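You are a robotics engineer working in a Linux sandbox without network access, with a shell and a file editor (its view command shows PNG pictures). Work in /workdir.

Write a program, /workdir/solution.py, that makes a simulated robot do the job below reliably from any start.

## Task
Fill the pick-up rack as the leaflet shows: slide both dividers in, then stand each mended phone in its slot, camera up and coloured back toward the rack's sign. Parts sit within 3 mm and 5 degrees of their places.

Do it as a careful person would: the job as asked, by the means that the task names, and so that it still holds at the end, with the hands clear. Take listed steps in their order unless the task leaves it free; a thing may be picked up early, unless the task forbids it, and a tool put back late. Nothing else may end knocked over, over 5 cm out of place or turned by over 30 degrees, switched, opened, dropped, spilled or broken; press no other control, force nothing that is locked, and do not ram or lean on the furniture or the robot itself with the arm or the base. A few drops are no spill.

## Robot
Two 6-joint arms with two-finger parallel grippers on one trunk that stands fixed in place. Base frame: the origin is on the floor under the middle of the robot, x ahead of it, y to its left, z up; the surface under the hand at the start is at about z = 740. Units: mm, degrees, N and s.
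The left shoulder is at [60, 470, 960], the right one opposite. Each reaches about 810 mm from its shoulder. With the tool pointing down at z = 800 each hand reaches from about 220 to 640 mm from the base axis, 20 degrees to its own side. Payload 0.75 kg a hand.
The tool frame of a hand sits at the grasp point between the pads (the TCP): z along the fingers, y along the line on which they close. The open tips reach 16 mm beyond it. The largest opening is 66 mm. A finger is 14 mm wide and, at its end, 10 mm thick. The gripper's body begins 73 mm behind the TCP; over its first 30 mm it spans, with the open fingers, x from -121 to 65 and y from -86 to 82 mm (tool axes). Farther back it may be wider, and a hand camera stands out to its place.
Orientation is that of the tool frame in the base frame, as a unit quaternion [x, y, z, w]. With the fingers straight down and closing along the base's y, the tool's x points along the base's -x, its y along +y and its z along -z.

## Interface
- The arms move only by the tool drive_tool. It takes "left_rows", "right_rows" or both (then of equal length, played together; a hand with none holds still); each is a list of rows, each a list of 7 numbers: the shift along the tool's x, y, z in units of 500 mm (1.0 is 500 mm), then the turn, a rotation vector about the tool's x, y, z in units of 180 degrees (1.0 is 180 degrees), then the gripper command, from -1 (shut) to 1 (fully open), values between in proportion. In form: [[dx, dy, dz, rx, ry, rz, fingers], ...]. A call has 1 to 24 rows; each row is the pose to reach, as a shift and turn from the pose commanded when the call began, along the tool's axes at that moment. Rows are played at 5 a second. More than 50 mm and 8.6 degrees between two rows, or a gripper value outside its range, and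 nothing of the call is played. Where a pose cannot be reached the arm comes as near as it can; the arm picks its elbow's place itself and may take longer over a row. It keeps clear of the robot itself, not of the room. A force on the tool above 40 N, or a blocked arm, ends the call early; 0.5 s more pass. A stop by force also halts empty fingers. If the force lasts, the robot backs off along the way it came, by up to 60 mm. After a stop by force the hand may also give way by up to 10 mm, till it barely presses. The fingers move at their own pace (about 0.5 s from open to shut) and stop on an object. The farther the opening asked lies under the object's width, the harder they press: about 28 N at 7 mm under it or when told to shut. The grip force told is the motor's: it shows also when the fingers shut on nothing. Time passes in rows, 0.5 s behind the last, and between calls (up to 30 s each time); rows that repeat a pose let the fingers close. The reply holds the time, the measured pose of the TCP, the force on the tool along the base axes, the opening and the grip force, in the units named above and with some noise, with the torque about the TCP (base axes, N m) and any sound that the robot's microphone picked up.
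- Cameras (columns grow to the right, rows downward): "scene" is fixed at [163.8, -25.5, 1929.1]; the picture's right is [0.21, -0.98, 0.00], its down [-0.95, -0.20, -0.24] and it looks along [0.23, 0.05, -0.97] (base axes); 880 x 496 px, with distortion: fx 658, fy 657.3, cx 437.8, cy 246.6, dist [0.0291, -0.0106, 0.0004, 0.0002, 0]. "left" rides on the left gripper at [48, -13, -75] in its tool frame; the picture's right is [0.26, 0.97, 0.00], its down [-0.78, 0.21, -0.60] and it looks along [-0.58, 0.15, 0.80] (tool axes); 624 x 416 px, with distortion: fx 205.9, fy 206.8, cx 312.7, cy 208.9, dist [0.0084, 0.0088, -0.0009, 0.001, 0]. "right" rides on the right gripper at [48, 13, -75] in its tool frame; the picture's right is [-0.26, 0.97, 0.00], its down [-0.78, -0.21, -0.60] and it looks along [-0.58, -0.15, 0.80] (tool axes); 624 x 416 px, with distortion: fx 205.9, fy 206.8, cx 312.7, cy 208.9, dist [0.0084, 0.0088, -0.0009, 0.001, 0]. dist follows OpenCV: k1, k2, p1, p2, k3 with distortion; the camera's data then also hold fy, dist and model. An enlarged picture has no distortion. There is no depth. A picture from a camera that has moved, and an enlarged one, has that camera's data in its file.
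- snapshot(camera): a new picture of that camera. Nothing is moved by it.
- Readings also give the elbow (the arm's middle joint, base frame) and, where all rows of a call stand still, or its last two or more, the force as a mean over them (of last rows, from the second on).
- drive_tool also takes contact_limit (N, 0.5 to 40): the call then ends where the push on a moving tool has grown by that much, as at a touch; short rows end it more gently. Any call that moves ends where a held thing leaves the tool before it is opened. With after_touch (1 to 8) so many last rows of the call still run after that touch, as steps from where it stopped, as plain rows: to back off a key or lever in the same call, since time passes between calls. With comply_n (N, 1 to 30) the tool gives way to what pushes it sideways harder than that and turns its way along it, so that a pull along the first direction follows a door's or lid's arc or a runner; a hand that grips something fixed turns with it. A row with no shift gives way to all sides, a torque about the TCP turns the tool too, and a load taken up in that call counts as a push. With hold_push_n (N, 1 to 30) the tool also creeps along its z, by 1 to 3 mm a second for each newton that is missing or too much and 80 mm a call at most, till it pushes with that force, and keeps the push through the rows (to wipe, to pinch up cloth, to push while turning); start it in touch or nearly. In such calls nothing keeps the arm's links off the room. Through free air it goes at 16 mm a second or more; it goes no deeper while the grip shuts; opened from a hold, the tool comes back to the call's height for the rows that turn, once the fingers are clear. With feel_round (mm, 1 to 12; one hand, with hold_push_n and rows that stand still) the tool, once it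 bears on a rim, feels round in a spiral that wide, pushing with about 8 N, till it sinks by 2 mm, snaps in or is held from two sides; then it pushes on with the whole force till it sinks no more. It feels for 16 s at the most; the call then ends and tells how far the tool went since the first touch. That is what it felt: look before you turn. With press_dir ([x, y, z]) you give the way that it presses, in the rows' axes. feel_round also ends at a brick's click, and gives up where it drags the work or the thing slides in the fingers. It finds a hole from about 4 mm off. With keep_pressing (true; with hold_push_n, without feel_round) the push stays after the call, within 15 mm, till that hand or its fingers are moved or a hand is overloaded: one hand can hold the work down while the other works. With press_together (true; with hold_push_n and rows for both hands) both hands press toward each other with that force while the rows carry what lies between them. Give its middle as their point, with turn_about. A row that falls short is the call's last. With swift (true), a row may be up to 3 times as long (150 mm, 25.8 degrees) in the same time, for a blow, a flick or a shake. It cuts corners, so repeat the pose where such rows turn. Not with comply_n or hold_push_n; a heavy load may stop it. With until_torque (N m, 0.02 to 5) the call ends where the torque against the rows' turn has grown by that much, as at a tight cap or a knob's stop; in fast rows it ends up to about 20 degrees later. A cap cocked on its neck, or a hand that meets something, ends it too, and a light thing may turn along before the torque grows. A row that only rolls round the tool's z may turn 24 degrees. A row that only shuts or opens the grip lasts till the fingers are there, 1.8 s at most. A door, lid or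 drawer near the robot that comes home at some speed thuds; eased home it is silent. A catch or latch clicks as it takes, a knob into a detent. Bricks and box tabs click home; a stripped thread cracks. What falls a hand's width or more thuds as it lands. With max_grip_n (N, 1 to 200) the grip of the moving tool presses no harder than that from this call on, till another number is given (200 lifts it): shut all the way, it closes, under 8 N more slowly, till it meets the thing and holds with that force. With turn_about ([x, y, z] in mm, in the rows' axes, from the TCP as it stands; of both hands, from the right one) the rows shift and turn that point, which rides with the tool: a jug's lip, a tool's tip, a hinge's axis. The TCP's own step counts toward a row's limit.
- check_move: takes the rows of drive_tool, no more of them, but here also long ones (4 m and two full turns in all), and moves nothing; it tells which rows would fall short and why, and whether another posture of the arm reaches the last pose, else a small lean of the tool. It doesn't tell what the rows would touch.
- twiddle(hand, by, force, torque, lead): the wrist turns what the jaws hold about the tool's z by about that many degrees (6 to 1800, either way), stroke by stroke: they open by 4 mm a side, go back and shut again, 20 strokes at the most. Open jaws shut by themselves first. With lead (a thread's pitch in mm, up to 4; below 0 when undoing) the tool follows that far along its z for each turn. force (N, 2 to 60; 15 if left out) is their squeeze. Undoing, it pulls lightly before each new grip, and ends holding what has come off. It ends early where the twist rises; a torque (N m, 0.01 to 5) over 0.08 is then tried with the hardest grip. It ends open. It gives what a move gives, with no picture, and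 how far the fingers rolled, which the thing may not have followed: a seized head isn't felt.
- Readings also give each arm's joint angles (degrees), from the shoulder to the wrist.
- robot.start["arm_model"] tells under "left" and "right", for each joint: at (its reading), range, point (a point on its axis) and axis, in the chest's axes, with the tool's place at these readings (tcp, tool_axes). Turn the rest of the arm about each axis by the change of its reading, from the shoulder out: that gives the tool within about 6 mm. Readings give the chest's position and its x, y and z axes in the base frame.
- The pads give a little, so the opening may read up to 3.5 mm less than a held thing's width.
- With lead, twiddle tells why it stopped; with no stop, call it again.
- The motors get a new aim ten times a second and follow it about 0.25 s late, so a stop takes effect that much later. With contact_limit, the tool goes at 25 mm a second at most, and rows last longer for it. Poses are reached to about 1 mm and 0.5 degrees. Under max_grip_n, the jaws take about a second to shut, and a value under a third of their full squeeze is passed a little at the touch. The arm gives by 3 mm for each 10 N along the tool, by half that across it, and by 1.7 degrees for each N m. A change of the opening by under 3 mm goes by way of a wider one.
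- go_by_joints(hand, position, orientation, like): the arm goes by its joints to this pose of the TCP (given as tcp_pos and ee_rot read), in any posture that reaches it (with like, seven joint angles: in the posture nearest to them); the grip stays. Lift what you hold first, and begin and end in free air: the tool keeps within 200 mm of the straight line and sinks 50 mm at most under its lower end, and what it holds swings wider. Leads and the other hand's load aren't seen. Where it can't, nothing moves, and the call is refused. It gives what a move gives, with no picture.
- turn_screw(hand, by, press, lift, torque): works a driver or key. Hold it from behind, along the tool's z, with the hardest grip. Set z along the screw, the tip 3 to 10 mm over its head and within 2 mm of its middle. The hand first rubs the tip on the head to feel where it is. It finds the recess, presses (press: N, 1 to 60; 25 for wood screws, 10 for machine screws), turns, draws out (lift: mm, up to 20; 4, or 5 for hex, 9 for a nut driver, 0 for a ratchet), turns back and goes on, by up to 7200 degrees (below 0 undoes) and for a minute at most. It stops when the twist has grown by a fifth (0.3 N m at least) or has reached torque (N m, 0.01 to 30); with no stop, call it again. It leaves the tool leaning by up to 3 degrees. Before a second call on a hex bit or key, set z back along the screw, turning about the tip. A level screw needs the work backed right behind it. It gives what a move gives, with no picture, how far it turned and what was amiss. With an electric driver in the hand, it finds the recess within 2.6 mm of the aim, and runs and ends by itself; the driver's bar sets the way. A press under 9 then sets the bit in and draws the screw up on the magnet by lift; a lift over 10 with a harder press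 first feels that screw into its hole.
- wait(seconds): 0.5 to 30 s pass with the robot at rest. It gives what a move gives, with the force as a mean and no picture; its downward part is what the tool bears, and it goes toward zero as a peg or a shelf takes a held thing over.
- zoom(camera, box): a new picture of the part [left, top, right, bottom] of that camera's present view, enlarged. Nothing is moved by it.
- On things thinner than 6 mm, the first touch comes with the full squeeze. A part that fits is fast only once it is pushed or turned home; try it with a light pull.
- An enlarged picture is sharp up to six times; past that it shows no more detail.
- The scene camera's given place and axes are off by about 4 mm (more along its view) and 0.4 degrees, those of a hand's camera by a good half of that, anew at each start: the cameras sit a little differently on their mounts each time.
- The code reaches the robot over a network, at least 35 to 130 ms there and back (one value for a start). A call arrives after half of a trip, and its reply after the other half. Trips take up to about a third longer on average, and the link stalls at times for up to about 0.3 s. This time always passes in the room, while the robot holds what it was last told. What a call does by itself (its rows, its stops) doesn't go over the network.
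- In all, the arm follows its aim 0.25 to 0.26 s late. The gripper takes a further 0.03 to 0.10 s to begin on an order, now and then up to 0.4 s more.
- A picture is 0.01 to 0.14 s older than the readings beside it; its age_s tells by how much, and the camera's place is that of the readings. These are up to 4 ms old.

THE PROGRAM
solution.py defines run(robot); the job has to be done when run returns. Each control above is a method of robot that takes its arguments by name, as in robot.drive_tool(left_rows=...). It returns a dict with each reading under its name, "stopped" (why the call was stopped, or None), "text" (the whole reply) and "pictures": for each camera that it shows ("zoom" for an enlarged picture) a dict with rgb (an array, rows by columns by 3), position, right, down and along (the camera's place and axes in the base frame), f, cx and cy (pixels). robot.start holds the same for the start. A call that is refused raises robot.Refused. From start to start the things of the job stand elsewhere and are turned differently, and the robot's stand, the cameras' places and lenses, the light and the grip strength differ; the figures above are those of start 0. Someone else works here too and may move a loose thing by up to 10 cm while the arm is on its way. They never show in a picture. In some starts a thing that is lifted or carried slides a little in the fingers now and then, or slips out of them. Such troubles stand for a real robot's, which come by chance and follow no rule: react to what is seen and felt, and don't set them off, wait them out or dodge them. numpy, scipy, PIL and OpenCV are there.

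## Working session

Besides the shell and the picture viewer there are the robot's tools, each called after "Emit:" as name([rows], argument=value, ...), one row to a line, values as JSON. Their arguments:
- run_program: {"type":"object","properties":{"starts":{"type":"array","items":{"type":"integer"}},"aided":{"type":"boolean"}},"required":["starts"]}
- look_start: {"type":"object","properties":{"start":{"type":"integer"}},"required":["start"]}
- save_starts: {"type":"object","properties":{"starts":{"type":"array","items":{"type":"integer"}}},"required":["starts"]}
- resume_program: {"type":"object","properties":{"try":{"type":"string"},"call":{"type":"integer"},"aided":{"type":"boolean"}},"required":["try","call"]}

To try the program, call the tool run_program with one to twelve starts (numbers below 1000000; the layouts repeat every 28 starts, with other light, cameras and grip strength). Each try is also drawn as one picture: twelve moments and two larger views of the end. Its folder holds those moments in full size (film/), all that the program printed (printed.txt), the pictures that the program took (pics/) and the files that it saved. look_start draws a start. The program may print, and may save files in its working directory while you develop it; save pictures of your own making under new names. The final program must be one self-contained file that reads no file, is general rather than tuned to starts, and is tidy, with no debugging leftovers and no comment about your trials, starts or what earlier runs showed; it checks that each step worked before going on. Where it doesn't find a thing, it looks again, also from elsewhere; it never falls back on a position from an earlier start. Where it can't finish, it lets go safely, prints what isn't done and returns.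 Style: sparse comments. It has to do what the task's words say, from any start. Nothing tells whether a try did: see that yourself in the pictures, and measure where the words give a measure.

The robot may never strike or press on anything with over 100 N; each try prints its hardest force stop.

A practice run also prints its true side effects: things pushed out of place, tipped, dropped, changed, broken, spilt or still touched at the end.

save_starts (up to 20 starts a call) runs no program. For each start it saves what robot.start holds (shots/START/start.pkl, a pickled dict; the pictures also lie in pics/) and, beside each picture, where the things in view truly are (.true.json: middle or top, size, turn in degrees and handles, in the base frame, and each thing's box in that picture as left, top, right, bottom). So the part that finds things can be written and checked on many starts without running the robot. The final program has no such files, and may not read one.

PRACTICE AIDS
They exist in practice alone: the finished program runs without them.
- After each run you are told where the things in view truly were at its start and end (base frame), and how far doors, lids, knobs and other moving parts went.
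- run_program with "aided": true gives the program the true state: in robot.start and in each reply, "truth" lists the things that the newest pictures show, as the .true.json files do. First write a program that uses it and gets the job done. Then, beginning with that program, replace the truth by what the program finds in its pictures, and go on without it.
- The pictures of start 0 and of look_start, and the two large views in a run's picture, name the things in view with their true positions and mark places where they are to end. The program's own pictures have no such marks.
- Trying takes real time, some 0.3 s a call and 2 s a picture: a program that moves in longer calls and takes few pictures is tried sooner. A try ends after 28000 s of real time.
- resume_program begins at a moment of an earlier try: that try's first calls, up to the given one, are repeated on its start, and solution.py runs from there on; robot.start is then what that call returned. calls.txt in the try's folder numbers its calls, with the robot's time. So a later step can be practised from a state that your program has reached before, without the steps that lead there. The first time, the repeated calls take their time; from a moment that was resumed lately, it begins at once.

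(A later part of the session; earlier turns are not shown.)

```bash
cd /workdir/dev; ls ../runs | sed 's/_start.*//' | uniq -c | tr '\n' ' '; grep -l -E "drag" ../runs/*/dbg.txt | head -30 | tr '\n' ' '; for f in ../runs/01[89]*/dbg.txt ../runs/02[0-3]*/dbg.txt; do grep -H -E "^[a-z]+ phone \[|^trouble" $f; done | cut -c1-160 | head -30; cat p1_geom.py | sed -n 1,153p
```

```text
     12 021      12 026      12 027      12 028 ../runs/021_start30/dbg.txt ../runs/021_start38/dbg.txt ../runs/021_start39/dbg.txt ../runs/026_start28/dbg.txt ../runs/026_start39/dbg.txt ../runs/027_start67/dbg.txt ../runs/028_start16/dbg.txt ../runs/028_start19/dbg.txt ../runs/028_start20/dbg.txt ../runs/028_start24/dbg.txt from collections import namedtuple
from functools import cached_property, lru_cache
from itertools import combinations, product
from types import SimpleNamespace

import cv2
import numpy as np
from scipy.fft import irfft2, next_fast_len, rfft2
from scipy.linalg import block_diag
from scipy.ndimage import gaussian_filter1d, maximum_filter, maximum_filter1d, minimum_filter
from scipy.sparse.csgraph import dijkstra
from scipy.spatial import ConvexHull
from scipy.spatial.transform import Rotation

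# ---------------------------------------------------------------- poses


def rot(vector):
    return cv2.Rodrigues(np.radians(np.asarray(vector, float)))[0]


def rx(angle):
    return rot([angle, 0, 0])


def ry(angle):
    return rot([0, angle, 0])


def rz(angle):
    return rot([0, 0, angle])


def rotvec(R):
    return np.degrees(Rotation.from_matrix(R[..., :3, :3]).as_rotvec())


def pose(R=None, p=(0, 0, 0)):
    T = np.eye(4)
    if R is not None:
        T[:3, :3] = R
    T[:3, 3] = p
    return T


def shift(x=0.0, y=0.0, z=0.0):
    return pose(None, (x, y, z))


def inv(T):
    return np.linalg.inv(T)


def apply(T, points):
    moved = np.asarray(points, float) @ T[..., :3, :3].swapaxes(-1, -2)
    return moved + (T[:3, 3] if T.ndim == 2 else T[..., None, :3, 3])


def twist(d):
    return pose(rot(d[3:]), d[:3])


def untwist(T):
    return np.concatenate([T[..., :3, 3], rotvec(T)], -1)


def apart(A, B):
    return np.linalg.norm(A[:3, 3] - B[:3, 3]), np.linalg.norm(rotvec(A[:3, :3].T @ B[:3, :3]))


def between(A, B, share):
    turn = rot(share * rotvec(A[:3, :3].T @ B[:3, :3]))
    return pose(A[:3, :3] @ turn, A[:3, 3] + share * (B[:3, 3] - A[:3, 3]))


def heading(T):
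    return np.degrees(np.arctan2(T[1, 0], T[0, 0]))


def unit(v):
    return v / (np.linalg.norm(v, axis=-1, keepdims=True) + 1e-12)


def wrap(angle):
    return (angle + 180) % 360 - 180


# ---------------------------------------------------------------- solids


def box(x0, x1, y0, y1, z0, z1):
    return np.array([(x, y, z) for x in (x0, x1) for y in (y0, y1) for z in (z0, z1)], float)


def prism(outline, x0, x1):
    return np.array([(x, y, z) for x in (x0, x1) for y, z in outline], float)


def lattice(corners, spacing):
    """Points all through a box-like piece."""
    points = corners.reshape(2, 2, 2, 3)
    for axis, step in enumerate(np.broadcast_to(spacing, 3)):
        a, b = np.split(points, 2, axis)
        count = int(np.linalg.norm(b - a, axis=-1).max() / step) + 2
        points = np.concatenate([a + share * (b - a) for share in np.linspace(0, 1, count)], axis)
    return points.reshape(-1, 3)


class Solid:
    """A union of convex pieces, each given by its corners."""

    def __init__(self, corners):
        self.corners = list(corners)
        self.points = np.vstack(corners)
        self.hulls = [ConvexHull(piece) for piece in corners]
        self.pieces = [h.equations[np.unique(h.equations.round(4) + 0.0, axis=0, return_index=True)[1]]
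                       for h in self.hulls]
        self.planes = np.vstack(self.pieces)
        self.first = np.cumsum([0] + [len(p) for p in self.pieces])

    @cached_property
    def edges(self):
        """For each edge its ends, the normals of its two faces and the middle of its piece."""
        return np.array([np.vstack([h.points[np.delete(ends, k)], h.equations[[i, j], :3], h.points.mean(0)])
                         for h in self.hulls for i, ends in enumerate(h.simplices)
                         for k, j in enumerate(h.neighbors[i])
                         if j > i and h.equations[i, :3] @ h.equations[j, :3] < 0.99])

    def cast(self, origin, rays):
        """Distance factor and plane number of the first hit of each ray (inf and -1 for none)."""
        rays = np.ascontiguousarray(rays.T, np.float32)
        best = np.full(rays.shape[1], np.inf, np.float32)
        face = np.full(rays.shape[1], -1)
        for planes, first in zip(self.pieces, self.first):
            height = (planes[:, :3] @ origin + planes[:, 3]).astype(np.float32)
            front = np.flatnonzero(height > 0)
            if not len(front):
                continue
            rate = (-planes[:, :3].T / np.where(abs(height) < 1e-6, -1e-6, height)).T.astype(np.float32) @ rays
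            enter = rate[front].min(0)
            hit = np.flatnonzero((enter > np.maximum(rate[height <= 0].max(0), 1e-9)) & (enter > 1 / best))
            best[hit] = 1 / enter[hit]
            face[hit] = first + front[rate[front][:, hit].argmin(0)]
        return best, face

    def distance(self, points):
        """Signed distance, on the short side outside corners."""
        flat = np.ascontiguousarray(points.reshape(-1, 3).T, np.float32)
        nearest = np.full(flat.shape[1], np.inf, np.float32)
        for planes in self.pieces:
            planes = planes.astype(np.float32)
            np.minimum(nearest, (planes[:, :3] @ flat + planes[:, 3:]).max(0), out=nearest)
        return nearest.reshape(points.shape[:-1])grep: ../runs/01[89]*/dbg.txt: No such file or directory
```

```bash
cd /workdir/dev; wc -l p[0-9]_*.py; cat p1_geom.py p2_things.py
```

```text
   153 p1_geom.py
    58 p2_things.py
    76 p3_arm.py
   336 p4_vision.py
    95 p5_scene.py
   288 p6_control.py
   197 p7_plan.py
   315 p8_bench.py
   820 p9_job.py
  2338 total
from collections import namedtuple
from functools import cached_property, lru_cache
from itertools import combinations, product
from types import SimpleNamespace

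import cv2
import numpy as np
from scipy.fft import irfft2, next_fast_len, rfft2
from scipy.linalg import block_diag
from scipy.ndimage import gaussian_filter1d, maximum_filter, maximum_filter1d, minimum_filter
from scipy.sparse.csgraph import dijkstra
from scipy.spatial import ConvexHull
from scipy.spatial.transform import Rotation

# ---------------------------------------------------------------- poses


def rot(vector):
    return cv2.Rodrigues(np.radians(np.asarray(vector, float)))[0]


def rx(angle):
    return rot([angle, 0, 0])


def ry(angle):
    return rot([0, angle, 0])


def rz(angle):
    return rot([0, 0, angle])


def rotvec(R):
    return np.degrees(Rotation.from_matrix(R[..., :3, :3]).as_rotvec())


def pose(R=None, p=(0, 0, 0)):
    T = np.eye(4)
    if R is not None:
        T[:3, :3] = R
    T[:3, 3] = p
    return T


def shift(x=0.0, y=0.0, z=0.0):
    return pose(None, (x, y, z))


def inv(T):
    return np.linalg.inv(T)


def apply(T, points):
    moved = np.asarray(points, float) @ T[..., :3, :3].swapaxes(-1, -2)
    return moved + (T[:3, 3] if T.ndim == 2 else T[..., None, :3, 3])


def twist(d):
    return pose(rot(d[3:]), d[:3])


def untwist(T):
    return np.concatenate([T[..., :3, 3], rotvec(T)], -1)


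def apart(A, B):
    return np.linalg.norm(A[:3, 3] - B[:3, 3]), np.linalg.norm(rotvec(A[:3, :3].T @ B[:3, :3]))


def between(A, B, share):
    turn = rot(share * rotvec(A[:3, :3].T @ B[:3, :3]))
    return pose(A[:3, :3] @ turn, A[:3, 3] + share * (B[:3, 3] - A[:3, 3]))


def heading(T):
    return np.degrees(np.arctan2(T[1, 0], T[0, 0]))


def unit(v):
    return v / (np.linalg.norm(v, axis=-1, keepdims=True) + 1e-12)


def wrap(angle):
    return (angle + 180) % 360 - 180


# ---------------------------------------------------------------- solids


def box(x0, x1, y0, y1, z0, z1):
    return np.array([(x, y, z) for x in (x0, x1) for y in (y0, y1) for z in (z0, z1)], float)


def prism(outline, x0, x1):
    return np.array([(x, y, z) for x in (x0, x1) for y, z in outline], float)


def lattice(corners, spacing):
    """Points all through a box-like piece."""
    points = corners.reshape(2, 2, 2, 3)
    for axis, step in enumerate(np.broadcast_to(spacing, 3)):
        a, b = np.split(points, 2, axis)
        count = int(np.linalg.norm(b - a, axis=-1).max() / step) + 2
        points = np.concatenate([a + share * (b - a) for share in np.linspace(0, 1, count)], axis)
    return points.reshape(-1, 3)


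class Solid:
    """A union of convex pieces, each given by its corners."""

    def __init__(self, corners):
        self.corners = list(corners)
        self.points = np.vstack(corners)
        self.hulls = [ConvexHull(piece) for piece in corners]
        self.pieces = [h.equations[np.unique(h.equations.round(4) + 0.0, axis=0, return_index=True)[1]]
                       for h in self.hulls]
        self.planes = np.vstack(self.pieces)
        self.first = np.cumsum([0] + [len(p) for p in self.pieces])

    @cached_property
    def edges(self):
        """For each edge its ends, the normals of its two faces and the middle of its piece."""
        return np.array([np.vstack([h.points[np.delete(ends, k)], h.equations[[i, j], :3], h.points.mean(0)])
                         for h in self.hulls for i, ends in enumerate(h.simplices)
                         for k, j in enumerate(h.neighbors[i])
                         if j > i and h.equations[i, :3] @ h.equations[j, :3] < 0.99])

    def cast(self, origin, rays):
        """Distance factor and plane number of the first hit of each ray (inf and -1 for none)."""
        rays = np.ascontiguousarray(rays.T, np.float32)
        best = np.full(rays.shape[1], np.inf, np.float32)
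        face = np.full(rays.shape[1], -1)
        for planes, first in zip(self.pieces, self.first):
            height = (planes[:, :3] @ origin + planes[:, 3]).astype(np.float32)
            front = np.flatnonzero(height > 0)
            if not len(front):
                continue
            rate = (-planes[:, :3].T / np.where(abs(height) < 1e-6, -1e-6, height)).T.astype(np.float32) @ rays
            enter = rate[front].min(0)
            hit = np.flatnonzero((enter > np.maximum(rate[height <= 0].max(0), 1e-9)) & (enter > 1 / best))
            best[hit] = 1 / enter[hit]
            face[hit] = first + front[rate[front][:, hit].argmin(0)]
        return best, face

    def distance(self, points):
        """Signed distance, on the short side outside corners."""
        flat = np.ascontiguousarray(points.reshape(-1, 3).T, np.float32)
        nearest = np.full(flat.shape[1], np.inf, np.float32)
        for planes in self.pieces:
            planes = planes.astype(np.float32)
            np.minimum(nearest, (planes[:, :3] @ flat + planes[:, 3:]).max(0), out=nearest)
        return nearest.reshape(points.shape[:-1])


# ---------------------------------------------------------------- the things

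TABLE = 740.0
LEAFLET = (("white", "blue", "orange"), ("green", "pink", "black"), ("red", "yellow", "purple"))
COLOURS = {
    "white": (227, 222, 210), "blue": (66, 108, 198), "orange": (250, 148, 72),
    "green": (72, 150, 90), "pink": (220, 150, 175), "black": (56, 55, 54),
    "red": (202, 55, 61), "yellow": (246, 224, 76), "purple": (118, 74, 168),
    "divider": (128, 84, 52), "finger": (30, 30, 30), "rack": (190, 186, 118), "table": (95, 130, 104),
    "printer": (64, 71, 72), "screen": (35, 35, 37),
}
# A phone's lenses stand out toward the sign, so its body belongs a little behind the middle of its slot.
SLOT_X, SLOT_Y, GROOVE_X = (-83.4, 0.0, 83.4), (40.3, 0.3, -39.7), 41.7
STEPS, SLOT_FLOORS, GROOVE_FLOOR = (93.0, 82.2, 64.3, 46.3), (44.0, 26.0, 8.0), 8.0


def levelled(T):
    """The pose on the table that is nearest to this pose of the rack."""
    return pose(rz(heading(T)), [*apply(T, [0, 0, 50])[:2], TABLE])


def rack_solid():
    """Origin on the table under its middle; y points from the sign to the back."""
    foot, wide = 3.5, 58.3
    end = [(-wide, foot), (-wide, 50.1), (40.1, 97), (wide, 97), (wide, foot)]
    pieces = [prism(end, -129, -122.7), prism(end, 122.7, 129), box(-128, 128, -57, 57, foot, 8),
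              box(-128, 128, -wide + 0.01, -54.9, foot, STEPS[3] - 2.7),
              box(-128, 128, 54.9, wide - 0.01, foot, STEPS[0] - 2.7)]
    for a, b in (-122.7, -44), (-39.4, 39.4), (44, 122.7):
        for (c, d), top in zip(((46.1, wide), (6.1, 33.9), (-33.9, -6.1), (-wide, -46.1)), STEPS):
            pieces.append(np.vstack([box(a, b, c, d, foot, top - 2.7),
                                     box(a + 1.25, b - 1.25, c + 2.25, d - 2.25, top - 1, top)]))
    return Solid(pieces)


def phone_solid(wide=29.4, long=62.5, thick=3.5, radius=8.8):
    """Origin in its middle; y points to the camera end, z out of the coloured back."""
    arc = np.radians(np.linspace(0, 90, 5))
    return Solid([np.array([(sx * (wide + radius * (np.cos(a) - 1)), sy * (long + radius * (np.sin(a) - 1)), z)
                            for a in arc for sx in (-1, 1) for sy in (-1, 1) for z in (-thick, thick)])])


def divider_solid(low=56.6, knee=24.0, long=52.5, high=104.0):
    """Origin in the middle of its foot; y points to the high end."""
    outline = [(-long, 0), (-long, low), (knee, high), (long - 6, high), (long, high - 6), (long, 0)]
    return Solid([prism(outline, -1.5, 1.5)])


def fingers_solid(opening, grow=0.0, tip=(-1.5, 8.45, 0, 2, 16.2), root=(-22.3, 20.9, 5.45, 27.9, -45)):
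    levels = [tip[:4] + (tip[4] + grow,), root, root[:4] + (-70,)]
    return Solid([np.array([(x, side * (opening / 2 + y), z) for x0, x1, y0, y1, z in levels
                            for x in (x0 - grow, x1 + grow) for y in (y0 - grow, y1 + grow)]) for side in (-1, 1)])


RACK, PHONE, DIVIDER = rack_solid(), phone_solid(), divider_solid()
WALL, WALL_PLACE = Solid([box(-122, 122, -6.1, 6.1, -11, 0)]), shift(0, 52.2, STEPS[0])
```

```bash
cd /workdir/dev; cat p3_arm.py p7_plan.py
```

```text
# ---------------------------------------------------------------- arm geometry

SIDES = ("left", "right")
SHOULDER = {"left": np.array([60.0, 470, 960]), "right": np.array([60.0, -470, 960])}
MIRROR = {"left": np.array([-1, 1, 1, -1, 1, -1]), "right": np.ones(6)}
UPPER, FORE, HAND, BEND = 305.94, 300.0, 199.7, 11.31


def turns(axis, angles):
    a = np.radians(angles)
    i, j = (axis + 1) % 3, (axis + 2) % 3
    R = np.zeros(np.shape(a) + (3, 3))
    R[..., axis, axis] = 1
    R[..., i, i] = R[..., j, j] = np.cos(a)
    R[..., j, i], R[..., i, j] = np.sin(a), -np.sin(a)
    return R


def links(side, q):
    """Elbow, wrist and tool pose for rows of six joint angles."""
    base = turns(2, q[..., 0])
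    elbow = SHOULDER[side] + UPPER * (base @ turns(1, q[..., 1] + BEND))[..., 2]
    fore = base @ turns(1, q[..., 1] + q[..., 2])
    wrist = elbow + FORE * fore[..., 2]
    T = np.zeros(q.shape[:-1] + (4, 4))
    T[..., :3, :3] = fore @ turns(2, q[..., 3]) @ turns(1, q[..., 4]) @ turns(2, q[..., 5])
    T[..., :3, 3] = wrist + HAND * T[..., :3, 2]
    T[..., 3, 3] = 1
    return elbow, wrist, T


def forward(side, q):
    return links(side, q)[2]


def inverse(side, T):
    """Joint angles with the wrist bent forward; out of reach, the elbow comes out straight."""
    w = T[..., :3, 3] - HAND * T[..., :3, 2] - SHOULDER[side]
    d = np.linalg.norm(w, axis=-1)
    elbow = np.arccos(np.clip((d * d - UPPER ** 2 - FORE ** 2) / (2 * UPPER * FORE), -1, 1))
    lean = np.arccos(w[..., 2] / d) - np.arctan2(FORE * np.sin(elbow), UPPER + FORE * np.cos(elbow))
    swing = np.arctan2(w[..., 1], w[..., 0])
    fore = turns(2, np.degrees(swing)) @ turns(1, np.degrees(lean + elbow))
    M = fore.swapaxes(-1, -2) @ T[..., :3, :3]
    q = [swing, lean, elbow, np.arctan2(M[..., 1, 2], M[..., 0, 2]), np.arccos(np.clip(M[..., 2, 2], -1, 1)),
         np.arctan2(M[..., 2, 1], -M[..., 2, 0])]
    return np.degrees(np.stack(q, -1)) + [0, -BEND, BEND, 0, 0, 0]


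LOWEST, HIGHEST = np.array([-120, -95, 24, -168, 14, -169]), np.array([120, 68, 165, 168, 121, 169])
OPEN, PAD_X, TIP = 66.0, 3.5, 16.2
RAILS = [np.array([(x, y, z) for y, xs in ((0, (-38, 33)), (end, (-22, 22))) for x in xs for z in (-100, -73)])
         for end in (-82, 82)]
BODY = [box(33, 66, -29, 29, -97, -69), box(-41, 33, -24, 24, -130, -83), box(-120, -41, -32, 32, -140, -90),
        box(-38, 38, -42, 42, -165, -130)]
Hand = namedtuple("Hand", "solid fingers body")


@lru_cache(None)
def hand_model(opening):
    levels = (PAD_X - 6, PAD_X + 6, 3.5, TIP), (-27, 27, 28, -46), (-24, 24, 29, -73)
    tips, roots = ([np.array([(level[i], side * (opening / 2 + k * level[2]), level[3])
                              for i in (0, 1) for k in (0, 1) for level in pair]) for side in (-1, 1)]
                   for pair in (levels[:2], levels[1:]))
    body = [lattice(piece, 30) for piece in roots + BODY] + [lattice(piece, (12, 40, 30)) for piece in RAILS]
    return Hand(Solid(tips + roots + RAILS + BODY), np.vstack([lattice(piece, (20, 30, 9)) for piece in tips]),
                np.vstack(body))


def strain(q):
    """How awkward postures are; infinite beyond the joints' ranges."""
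    room = np.minimum(q - LOWEST, HIGHEST - q)
    cost = (np.clip(1 - room / [20, 9, 36, 25, 16, 25], 0, 1) ** 2) @ [3, 5, 50, 3, 4, 3]
    return np.where((room >= 0).all(-1), cost, np.inf)


# ---------------------------------------------------------------- grasps and paths

Grasp = namedtuple("Grasp", "G width opening cost final", defaults=[False])
STANDOFF, BONE = 70.0, 42.0
TIPS = box(PAD_X - 5, PAD_X + 5, -34, 34, TIP, TIP)[::2]
SOLES = box(-6, PAD_X + 5, -40, 40, TIP, TIP)[::2]
HEELS = np.array([(x, side * y, TIP) for x in (PAD_X - 5, PAD_X + 5) for side in (-1, 1) for y in (38, 43)])
PADS = shift(PAD_X, 0, TIP - 6)


def flat_grasp(angle, x, y, flip, cost=0.0):
    """Across a phone's thickness, with the fingertips at x, y; angle 0 comes from the camera end."""
    return Grasp(pose(rz(angle) @ rx(90) @ rz(flip), (x, y, 0)) @ shift(-PAD_X, 0, -TIP), 8.0, 32.0, cost)


def edge_grasp(angle, y, flip, cost=0.0):
    """Across a phone's width; angle 0 comes from the camera end, 90 from the back."""
    return Grasp(pose(rx(90 + angle) @ rz(90 + flip), (0, y, 0)) @ shift(-PAD_X, 0, 9 - TIP), 59.0, OPEN, cost)


RELAYS = [flat_grasp(angle * side, x * side, y, flip, cost) for angle, x, y, cost, sides in (
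    (180, 0, -22, 0.5, [1]), (180, 0, -38, 1.5, [1]), (0, 0, 26, 2, [1]), (0, 0, 38, 3, [1]),
    (150, -3, -24, 1, [1, -1]), (125, -5, -32, 1.5, [1, -1]), (90, 0, -32, 2, [1, -1]), (90, 0, 0, 1.5, [1, -1]),
    (90, 0, 32, 3, [1, -1]), (55, -5, 32, 3, [1, -1])) for side in sides for flip in (0, 180)]
FINALS = [flat_grasp(angle, -0.25 * angle, y, flip, abs(angle) / 10 + cost) for angle in range(-70, 71, 10)
          for y, cost in ((38, 0), (47, 3), (51, 8)) for flip in (0, 180)]
FINALS += [edge_grasp(angle, 46, flip, 20 + abs(angle) / 10) for angle in range(-40, 41, 10) for flip in (0, 180)]
TAKES = RELAYS + [grasp._replace(final=True) for grasp in FINALS]
TAKE_COSTS = np.array([8 + grasp.cost for grasp in TAKES])
DIVIDER_GRASPS = [Grasp(pose(rx(180 + angle) @ rz(90 + flip), (0, 21, 83 + abs(angle) / 10)) @ shift(-PAD_X, 0, -TIP),
                        3.0, 26.0, abs(angle) / 10 + max(angle, 0) / 10 + cost, True)
                  for angle in range(-60, 61, 10) for flip, cost in ((0, 6), (180, 0))]
WALL_GRASPS = [Grasp(pose(ry(180 + angle) @ rz(flip), (x, 0, abs(angle) / 12 - 10)) @ shift(-PAD_X, 0, -TIP),
                     12.2, 30.0, abs(angle) / 10 + abs(x) / 20)
               for angle in range(-30, 31, 15) for x in (0, -70, 70) for flip in (0, 180)]
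TOP_OPTIONS = np.array(list(product(*(np.unique(np.outer([1, -1], values)) for values in (
    (0, 10, 20, 30, 40, 47, 53), (0, 14, 28, 42, 49), (0, 4, 8, 13))), (0, 180))))
TOP_FRAMES = np.array([pose(ry(roll)) @ edge_grasp(90 + tilt, y, flip).G for tilt, y, roll, flip in TOP_OPTIONS])


def bite(G):
    """How far down a lying phone's sides the higher fingertip reaches."""
    depth = 4 + np.sign(G[..., 2:3, 2]) * apply(G, TIPS)[..., 2]
    return depth.reshape(*G.shape[:-2], 2, 2).max(-2).min(-1)


def top_grasps(T):
    """Grasps across the width of a lying phone that keep the fingertips off what it lies on."""
    G = pose(ry(0 if T[2, 2] > 0 else 180)) @ TOP_FRAMES
    tilt, y, roll, _ = TOP_OPTIONS.T
    bottom = T[2, 3] + T[2, 1] * G[:, 1, 3] - 4 - 30 * abs(T[2, 0])
    floor = bottom - np.clip(bottom - TABLE - 4, -0.4, 5.5)
    tool = T @ G
    deeper = np.minimum((floor - apply(tool, SOLES)[..., 2].min(1)) / np.minimum(tool[:, 2, 2], -0.1), 3)
    G[:, :3, 3] += deeper[:, None] * G[:, :3, 2]
    cost = (tilt / 18) ** 2 + (y / 14) ** 2 + abs(roll) / 2 + 2 * np.clip(7.5 - bite(G), 0, 9)
    return [Grasp(G[k], 59.0, OPEN, cost[k]) for k in np.flatnonzero((bite(G) > 3.8) & (tool[:, 2, 2] < -0.4))]


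def squared(G):
    """Shut fingers bring a thing to their middle and turn it flat against their pads."""
    axis = np.round(G[:3, 1]) @ G[:3, :3]
    turn = PADS @ pose(rot(np.degrees(np.cross(axis, [0, 1, 0])))) @ inv(PADS)
    held = turn @ inv(G)
    held[1, 3] = 0
    return inv(held)


def hand_gap(solid, T, opening, spare=8):
    """Room between a solid and a hand at these poses; the hand's body is given more to spare."""
    hand = hand_model(round(opening))
    return np.minimum(solid.distance(apply(T, hand.fingers)).min(-1),
                      solid.distance(apply(T, hand.body)).min(-1) - spare)


def overlap(solid, grasp):
    """How far back from a grasp the fingers are clear of the thing, whatever their opening."""
    back = np.arange(0, STANDOFF, 2)
    T = grasp.G @ np.array([shift(z=-d) for d in back])
    gap = solid.distance(apply(T, hand_model(round(grasp.width / 2)).fingers)).min(-1)
    return back[gap < 4].max(initial=0) + 2


def meeting_costs(giver, wanted):
    """What it costs to pass a phone on to each wanted one of TAKES; infinite where the hands have no room."""
    gap = np.zeros(len(TAKES))
    for opening in {taker.opening for taker in TAKES}:
        group = np.flatnonzero(wanted & [taker.opening == opening for taker in TAKES])
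        gap[group] = np.inf
        for back in 0, 30, 60:
            T = inv(giver.G) @ np.array([taker.G for taker in TAKES])[group]
            for mine, theirs, where in (giver.opening, opening, T), (opening, giver.opening, inv(T)):
                room = hand_gap(hand_model(round(mine)).solid, where @ shift(z=-back), theirs)
                gap[group] = np.minimum(gap[group], room)
            group = group[gap[group] > 6]
    return np.where(gap > 6, TAKE_COSTS + np.clip(16 - gap, 0, 10) / 2, np.inf)


@lru_cache(None)
def relay_table():
    return np.array([meeting_costs(giver, np.ones(len(TAKES), bool)) for giver in RELAYS])


def costs_to_go(final_costs):
    """For each giving hand, the cost from each of TAKES in the other hand to a phone that is seated."""
    count = len(RELAYS)
    in_left, in_right = np.full(len(TAKES), np.inf), np.r_[np.full(count, np.inf), final_costs]
    for _ in range(2):
        in_left[:count] = (relay_table() + in_right).min(1)
        in_right[:count] = (relay_table() + in_left).min(1)
    return {"left": in_right, "right": in_left}


def bone_points(bones):
    share = np.linspace(0, 1, 8)[:, None]
    return (bones[..., :-1, None, :] * (1 - share) + bones[..., 1:, None, :] * share).reshape(*bones.shape[:-2], -1, 3)


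def arm_pieces(arm, q=None, opening=None):
    q = arm.q if q is None else q
    ball = box(-1, 1, -1, 1, -1, 1) * 0.8 * BONE
    bones = arm.bones(q)
    hand = hand_model(round(arm.width if opening is None else opening))
    return [apply(arm.tool(q), piece) for piece in hand.solid.corners] + \
        [np.vstack([a + ball, b + ball]) for a, b in zip(bones[:-1], bones[1:])]


def arm_gap(world, arm, q, opening, grasp=None, load=None, spare=8):
    T = arm.tool(q)
    gap = np.minimum(hand_gap(world, T, opening, spare), world.distance(bone_points(arm.bones(q))).min(-1) - BONE)
    if load:
        gap = np.minimum(gap, world.distance(apply(T @ inv(grasp.G), load.hull_points)).min(-1))
    return gap


def duration(a, b):
    return (abs(b - a) / [5, 5, 6, 9, 8, 9]).max(-1) + 0.02 * abs(b - a).sum(-1)


def way_points(arm, ends, rng):
    """Postures above and behind both ends of a move, and random ones between those."""
    nodes = list(ends)
    for T in arm.tool(ends):
        out = unit((T[:3, 3] - SHOULDER[arm.side]) * [1, 1, 0])
        for up, back, pitch in product((0, 45, 100, 170), (0, 60, 140), (0, 15, 35)):
            nodes.append(arm.joints(pose(rot(np.cross(out, [0, 0, pitch])) @ T[:3, :3],
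                                         T[:3, 3] - back * out + [0, 0, up])))
    a, b = np.array(nodes)[rng.integers(len(nodes), size=(2, 80))]
    nodes = np.vstack([nodes[2:], a + rng.random((80, 6)) * (b - a)])
    return nodes[np.isfinite(strain(nodes))]


def shortest_route(nodes, cost, clear):
    """From the first node to the second. Only the legs of promising routes are checked."""
    checked = set()
    while len(checked) < 600:
        length, previous = dijkstra(cost, indices=1, return_predecessors=True)
        if not np.isfinite(length[0]):
            break
        route = [0]
        while route[-1] != 1:
            route.append(previous[route[-1]])
        fresh = [leg for leg in map(frozenset, zip(route, route[1:])) if leg not in checked]
        if not fresh:
            return nodes[route[1:]]
        checked.add(fresh[0])
        i, j = fresh[0]
        q = subdivide(nodes[[i, j]], 1.5)
        if not (clear(q[::5]).all() and clear(q).all()):
            cost[i, j] = cost[j, i] = np.inf
    return None


def find_path(world, arm, goal, safe_area, rng):
    """Joint angles from where the arm is to the goal, clear of the world. A load keeps over the safe area."""
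    def gaps(q):
        return arm_gap(world, arm, q, max(arm.width, arm.opening), arm.grasp, arm.load)

    def clear(q):
        away = np.linalg.norm(arm.tool(q)[:, None, :3, 3] - end_places, axis=2) + abs(q[:, None] - ends).max(2)
        return gaps(q) > np.minimum(margin, (np.minimum(end_gaps - 1.5, 0.7 * end_gaps) + 0.1 * away).min(1))

    ends = np.array([arm.q, goal])
    end_gaps, end_places = gaps(ends), arm.tool(ends)[:, :3, 3]
    for margin in 25, 25, 20, 15:
        nodes = way_points(arm, ends, rng)
        nodes = np.vstack([ends, nodes[clear(nodes)]])
        cost = duration(nodes[:, None], nodes) + 1
        if arm.load:
            at = (arm.tool((nodes[:, None] + nodes) / 2) @ inv(arm.grasp.G))[..., :3, 3]
            cost *= 1 + safe_area.distance(at).clip(0) / 40
        route = shortest_route(nodes, cost, clear)
        if route is not None:
            return route
    raise Trouble(f"no clear way for the {arm.side} arm")
```

```bash
cd /workdir/dev; cat p8_bench.py
```

```text
# ---------------------------------------------------------------- what stands where

PRINTER = Solid([box(-53, 53, -58, 58, 0, 74)])
STAND, TWIN_GAP = Solid([box(-7, 7, -37, 37, -4, 16)]), 39.5
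PLATFORM = box(-300, 215, -750, 750, 0, 850)
ROUGH, FAIR, FINE = np.array([[4, 4, 5, 7, 7, 4], [2, 2, 5, 6, 6, 1.5], [1, 1, 1, 1.5, 1.5, 0.7]], float)
AT_REST, FLAT = np.array([[1, 1, 0.3, 0.05, 0.05, 0.4], [2, 2, 2, 0.4, 0.4, 1.5]])
MAT, CLUTTER = TABLE + 11, TABLE + 21
NUDGED, STANDING, UPRIGHT = np.array([[8, 8, 1, 1, 1, 4], [4, 5, 3, 0.3, 2.5, 2], [4, 4, 5, 0.7, 1.4, 2.4]])
AROUND = np.vstack([lattice(box(*sides, 0, 0), 4) for sides in (
    (-37, 37, -70, -70), (-37, 37, 70, 70), (-37, -37, -70, 70), (37, 37, -70, 70))])


def laid_flat(T):
    return pose(rot(np.degrees(np.cross(T[:3, 2], [0, 0, np.sign(T[2, 2])]))) @ T[:3, :3], T[:3, 3])


class Thing:
    def __init__(self, name, solid, colour, place=None):
        self.name, self.solid, self.colour, self.place = name, solid, colour, place
        self.pose = self.doubt = self.home = self.seat = None
        self.misses, self.blanks, self.end, self.checked, self.sought = [], [], 0.0, False, False
        self.block = box(*np.c_[solid.points.min(0), solid.points.max(0)].ravel())
        self.hull_points = lattice(self.block, 20)
        if solid is not PHONE:
            self.block = solid.points[ConvexHull(solid.points).vertices]

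    def expect(self, T, doubt=FINE):
        self.pose, self.doubt = T, doubt

    def points(self):
        return apply(self.pose, self.block)

    def weigh_ends(self, evidence):
        """Adds to the evidence that a phone's lenses lie at its +y end, and turns its frame if they do not."""
        turn = pose(rz(180 * (self.end + evidence < 0)))
        self.pose, self.end = self.pose @ turn, abs(self.end + evidence)
        return turn

    def miss_costs(self, T):
        """Counts against tool poses that are like those which failed."""
        distances = [np.linalg.norm((T - miss)[:, :3, 2:] * [30, 1], axis=(1, 2)) for miss in self.misses]
        return sum(9 * np.exp(-distance / 20) for distance in distances)

    def error(self):
        """How far it stands from its place, in mm and degrees."""
        middle = shift(*self.block.mean(0))
        return apart(self.seat @ middle, self.place @ middle)

    def in_place(self, distance=3.0, angle=5.0):
        return self.checked and self.error()[0] < distance and self.error()[1] < angle


class Bench:
    def __init__(self, rig):
        self.rig, self.calibration = rig, rig.calibration
        self.rack = Thing("rack", RACK, "rack")
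        self.dividers = [Thing(f"{which} divider", DIVIDER, "divider", shift(x, 0, GROOVE_FLOOR))
                         for which, x in (("left", -GROOVE_X), ("right", GROOVE_X))]
        self.rows = [[Thing(f"{colour} phone", PHONE, colour, pose(rx(90), (x, y, floor + 62.5)))
                      for colour, x in zip(colours, SLOT_X)]
                     for colours, y, floor in zip(LEAFLET, SLOT_Y, SLOT_FLOORS)]
        self.phones = sum(self.rows, [])
        self.things = [self.rack] + self.phones + self.dividers
        self.fixtures, self.edge, self.ground = [], AREA[0, :2], MAT

    def holder(self, thing):
        return next((arm for arm in self.rig.arms.values() if arm.load is thing), None)

    def loose(self, thing):
        return thing.seat is None and not self.holder(thing)

    def racked(self, thing):
        return thing is self.rack or thing.seat is not None

    def resting(self, *but):
        return [t for t in self.things if t.pose is not None and t not in but and not self.holder(t)]

    def riders(self, thing):
        return [t for t in self.things if thing is self.rack and t.seat is not None]

    def extent(self, thing):
        return np.vstack([apply(t.pose, t.hull_points) for t in [thing] + self.riders(thing)])

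    def world(self, arms=(), but=(), floor=TABLE + 40):
        """Everything in the way, these arms included. The floor covers small clutter."""
        pieces = [box(200, 1100, -900, 1200, 0, floor), PLATFORM] + self.fixtures
        for thing in self.resting(*but):
            if thing is self.rack and floor <= TABLE:
                pieces += [apply(thing.pose, piece) for piece in RACK.corners]
            elif thing.points()[:, 2].max() > floor:
                pieces.append(thing.points())
        for arm in arms:
            pieces += arm_pieces(arm)
            if arm.load and arm.load not in but:
                pieces.append(apply(arm.load_pose(), arm.load.block))
        return Solid(pieces)

    def zoom(self, camera, points, margin=12):
        """An enlarged picture in which the arms are known to hide things."""
        view = self.rig.zoom(camera, points, margin)
        for arm in self.rig.arms.values():
            if arm.side != camera:
                view.blockers.append((Solid(arm_pieces(arm)), inv(view.T)))
        return view

    def fit(self, thing, view, T, root):
        M, own = inv(view.T) @ T, view.blockers
        u = view.project(apply(T, thing.block))
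        view.blockers = list(own)
        for other in self.things:
            where = T @ other.seat if other in self.riders(thing) else other.pose
            if self.holder(other):
                where = self.holder(other).load_pose()
            if other is not thing and where is not None:
                v = view.project(apply(where, other.block))
                if (v.max(0) > u.min(0)).all() and (v.min(0) < u.max(0)).all():
                    view.blockers.append((other.solid, inv(view.T) @ where))
        if thing.solid is DIVIDER and self.loose(thing):
            view.blockers.append((STAND, M))
        fit = fit_rack(view, M, root) if thing is self.rack else \
            fit_outline(view, thing.solid, M, root, COLOURS[thing.colour])
        if thing.solid is DIVIDER or thing.solid is PHONE and aspect(fit.M) > -0.6:
            fit = fit._replace(quality=fit.quality / self.off_colour(thing, tone(view.colour_of(thing.solid, fit.M))))
        view.blockers = own
        return fit

    def off_colour(self, thing, seen):
        """1 for a fitting colour, else more. A loose phone must look more like itself than like any other."""
        far = unlike(seen, tone(COLOURS[thing.colour]))
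        if not self.loose(thing):
            return max(1, far / 4)
        nearest = min(unlike(seen, tone(COLOURS[phone.colour])) for phone in self.phones)
        return max(1, far / 2.2, 0.5 + 2.5 * (far - nearest) if thing.solid is PHONE else 0)

    def measure(self, thing, view):
        """Fits a thing at rest near where it is believed to be, and failing that a little way off or lying level."""
        T = levelled(thing.pose) if thing is self.rack else thing.pose
        doubts = (np.eye(4), thing.doubt), (inv(T) @ view.T, self.calibration.doubt(view))
        fit = self.fit(thing, view, T, spread(*doubts))
        nudge = np.eye(4), NUDGED
        if self.racked(thing):
            nudge = inv(T) @ self.rack.pose, NUDGED * [1, 1, 0, 0, 0, 1]
        guesses = [(T, spread(*doubts, nudge))]
        if thing.solid is PHONE and self.loose(thing):
            guesses.insert(0, (laid_flat(T), spread((np.eye(4), [3, 3, 4, 0.5, 0.5, 2]), doubts[1])))
        for guess in guesses:
            if fit.quality < (0.62 if thing is self.rack else 0.76):
                other = self.fit(thing, view, *guess)
                fit = other if other.quality > max(fit.quality + 0.07, 0.6) else fit
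        return fit

    def note(self, thing, view, fit):
        thing.pose = view.T @ fit.M
        if self.racked(thing):
            self.rack.expect(thing.pose if thing is self.rack else thing.pose @ inv(thing.seat), AT_REST)
            for each in self.riders(self.rack):
                each.pose = self.rack.pose @ each.seat
        elif thing.solid is DIVIDER:
            # In its stand a divider's foot is level.
            level = pose(rx(-np.degrees(np.arcsin(thing.pose[2, 1]))))
            thing.pose = thing.pose @ shift(z=80) @ level @ shift(z=-80)
            thing.doubt = STANDING * (1 if view.camera == "scene" else 0.5)
        elif view.camera != "scene":
            thing.doubt = FINE
        else:
            # From afar a phone's height and tilt hardly show. With bare table all round it, it lies flat.
            flat = (self.ground_under(apply(thing.pose, AROUND)) == TABLE).mean() > 0.95
            ray = thing.pose[:3, 3] - view.T[:3, 3]
            thing.pose[:3, 3] = view.T[:3, 3] + ray * ((TABLE + 4 if flat else LEVEL - 2) - view.T[2, 3]) / ray[2]
            if flat:
                thing.expect(laid_flat(thing.pose), FLAT)

    def from_above(self, thing):
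        view = self.zoom("scene", self.extent(thing), 10)
        fit = self.measure(thing, view)
        if fit.quality < 0.48:
            raise Trouble(f"the {thing.name} is not where it was")
        return view, fit

    def free(self, top, *but):
        """Where on the table no other known thing shows."""
        taken = np.zeros(top.seen.shape, np.float32)
        for points in self.fixtures + [t.points() for t in self.resting(*but)]:
            taken += top.shape(points)
        return (cv2.dilate(taken, np.ones((3, 3))) == 0) & top.seen

    def on_table(self, top, margin=0):
        return (top.points[..., :2] > self.edge - margin).all(2)

    def survey_ground(self, top):
        """How high things may stand on the table, judged by colour: not at all on green, and little on dark grey."""
        a, b, light = np.moveaxis(top.tones, -1, 0)
        bare = top.seen & (a < -0.1) & (abs(b) < 0.3) | ~self.on_table(top)
        other = top.seen & ~bare & ((np.hypot(a, b) > 0.13) | (light > 5.15))
        other = cv2.morphologyEx(np.uint8(other), cv2.MORPH_OPEN, np.ones((4, 4)))
        self.ground = np.where(bare, TABLE, np.where(other, CLUTTER, np.where(top.seen, MAT, self.ground)))

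    def ground_under(self, points, reach=0):
        ground = maximum_filter(self.ground, 2 * round(reach / CELL) + 1)
        cells = np.clip(np.rint((points[..., :2] - AREA[0, :2]) / CELL).astype(int), 0, np.array(ground.shape) - 1)
        return ground[cells[..., 0], cells[..., 1]]

    def survey_table(self, top):
        """Finds the table's edges and the leaflets that lean at its back."""
        green = top.likeness("table") > 0.4
        self.edge = top.points[np.argmax(green.sum(1) > 60), np.argmax(green.sum(0) > 25), :2]
        self.survey_ground(top)
        paper = (top.likeness("white") > 0.3) & self.on_table(top, -10) & self.free(top)
        count, labels = cv2.connectedComponents(paper.astype(np.uint8))
        for P in (top.points[labels == k, :2] for k in range(1, count)):
            if P[:, 0].max() > 760 and np.ptp(P[:, 1]) > 140:
                # Only the sheet's foot is on the table: the straight front edge of what shows.
                turns = [rz(angle)[:2, :2] for angle in range(-16, 17, 2)]
                R, foot = max(((R, Q[Q[:, 0] < Q[:, 0].min() + 15]) for R, Q in zip(turns, P @ turns)),
                              key=lambda option: len(option[1]))
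                (x, right), left = foot.min(0), foot[:, 1].max()
                sheet = [(x + back, y, TABLE + up) for back, up in ((0, 0), (110, 280), (250, 0))
                         for y in (right - 10, left + 10)]
                self.fixtures.append(np.array(sheet) @ block_diag(R.T, 1))

    def survey_printer(self, top):
        likeness = np.maximum(top.likeness("printer"), 0.5 * top.likeness("white")) * self.free(top)
        score, T = top.match(likeness * self.on_table(top), PRINTER.points, [shift(z=TABLE)], 1)[0]
        if score > 0.22:
            fit = fit_outline(top.view, PRINTER, inv(top.view.T) @ T, np.diag([9, 9, 0.1, 0.1, 0.1, 4]),
                              COLOURS["printer"])
            self.fixtures.append(apply(top.view.T @ fit.M, PRINTER.points * 1.04) if fit.quality > 0.5 else
                                 apply(T, PRINTER.points * 1.12))

    def likely_poses(self, thing, top, face_down, hints):
        """Yields poses on the table at which a thing may be, each with an enlarged picture."""
        riders, divider = self.riders(thing), thing.solid is DIVIDER
        twins = [t for t in self.resting(thing) if divider and t.solid is DIVIDER and self.loose(t)]
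        for T in [*hints, *(twin.pose @ shift(x) for twin in twins for x in (-TWIN_GAP, TWIN_GAP))]:
            yield T, self.zoom(top.view.camera, apply(T, thing.block), 10)
        height = {RACK: TABLE, PHONE: LEVEL, DIVIDER: TABLE + 4}[thing.solid]
        colours = ["screen"] if face_down else [t.colour for t in [thing] + riders]
        points = np.vstack([thing.block] + [apply(t.seat, t.block) for t in riders])
        likeness = top.likeness(*colours) * self.free(top, thing, *riders)
        likeness *= self.on_table(top, 75 if thing is self.rack else 15)
        if divider:
            likeness = cv2.dilate(likeness, np.ones((3, 3)))
        turns = stances(height, 8, 360 if riders or divider else 180, ry(180 * face_down))
        for score, T in top.match(likeness, points, turns, 10 if divider else 4):
            if score > 0.05:
                close = TopView(self.zoom(top.view.camera, apply(T, points), 10))
                likeness = close.likeness(*colours) * self.free(close, thing, *riders)
                turns = [pose(rz(a) @ T[:3, :3], (0, 0, height)) for a in range(-12, 13, 3)]
                yield close.match(likeness, points, turns, 1, T[:2, 3])[0][1], close.view

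    def merit(self, thing, view, fit):
        """How much a fit looks like the thing itself, and not like print, a mat or what was mistaken for it before."""
        merit = fit.quality
        if thing.solid is PHONE:
            lenses = aspect(fit.M) < 0 or abs(camera_end(view, fit.M)) > 1
            merit *= plainness(view, fit.M) ** 0.5 * (1 if lenses else 0.8)
        if view.camera == "scene":
            merit *= 0.7 ** sum(apart(blank, view.T @ fit.M)[0] < 20 for blank in thing.blanks)
        return merit

    def find(self, thing, top, least=0.5, face_down=False, hints=()):
        """Searches the table for a thing and checks the likely places in enlarged pictures."""
        phone, best = thing.solid is PHONE, (least - 0.05 * bool(self.riders(thing)), None, None)
        enough = 0.58 if thing is self.rack else 0.72
        for T, view in self.likely_poses(thing, top, face_down, hints):
            for variant in [shift(y=y) for y in (0, 13, -13)] if phone else [pose(rz(0)), pose(rz(180))]:
                fit = self.fit(thing, view, T @ variant, np.diag(ROUGH if phone else UPRIGHT))
                best = max(best, (self.merit(thing, view, fit), view, fit), key=lambda b: b[0])
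                if phone and (best[0] > enough or fit.quality < 0.25):
                    break
            if best[1] and best[0] > enough:
                break
        _, view, fit = best
        if view is None:
            return False
        thing.doubt, thing.end = FAIR, 0.0
        self.note(thing, view, fit)
        if phone:
            thing.weigh_ends(camera_end(view, fit.M))
        return True

    def overview(self, camera="scene"):
        return TopView(self.zoom(camera, lattice(AREA, 60), 0))

    def survey_rack(self):
        """Measures the rack from above, where it was or wherever it is now. Returns the picture, if it is seen."""
        for search in False, True:
            if self.find(self.rack, self.overview()) if search else self.rack.pose is not None:
                view = self.zoom("scene", self.extent(self.rack), 10)
                fit = self.measure(self.rack, view)
                if fit.quality > 0.55:
                    self.note(self.rack, view, fit)
                    return view
        return None

    def survey(self):
        """Finds the rack and all that lies loose, from the scene camera. What an arm hides is taken to stay put."""
        if not self.fixtures:
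            self.rig.gain = self.rig.gain * self.overview().white_balance()
        top = self.overview()
        loose = [t for t in self.phones + self.dividers if self.loose(t)]
        loose = [t for t in loose if t.pose is None or not top.view.hidden(apply(inv(top.view.T), t.points())).any()]
        hints = {t: [t.pose] if t.pose is not None and t.pose[2, 3] < CLUTTER + 10 else [] for t in loose}
        for thing in loose:
            thing.expect(None)
        self.fixtures = []
        self.survey_rack()
        self.survey_table(top)
        for least, thing in product((0.7, 0.5), loose):
            if thing.pose is None:
                self.find(thing, top, least, hints=hints[thing])
        self.survey_printer(top)
```

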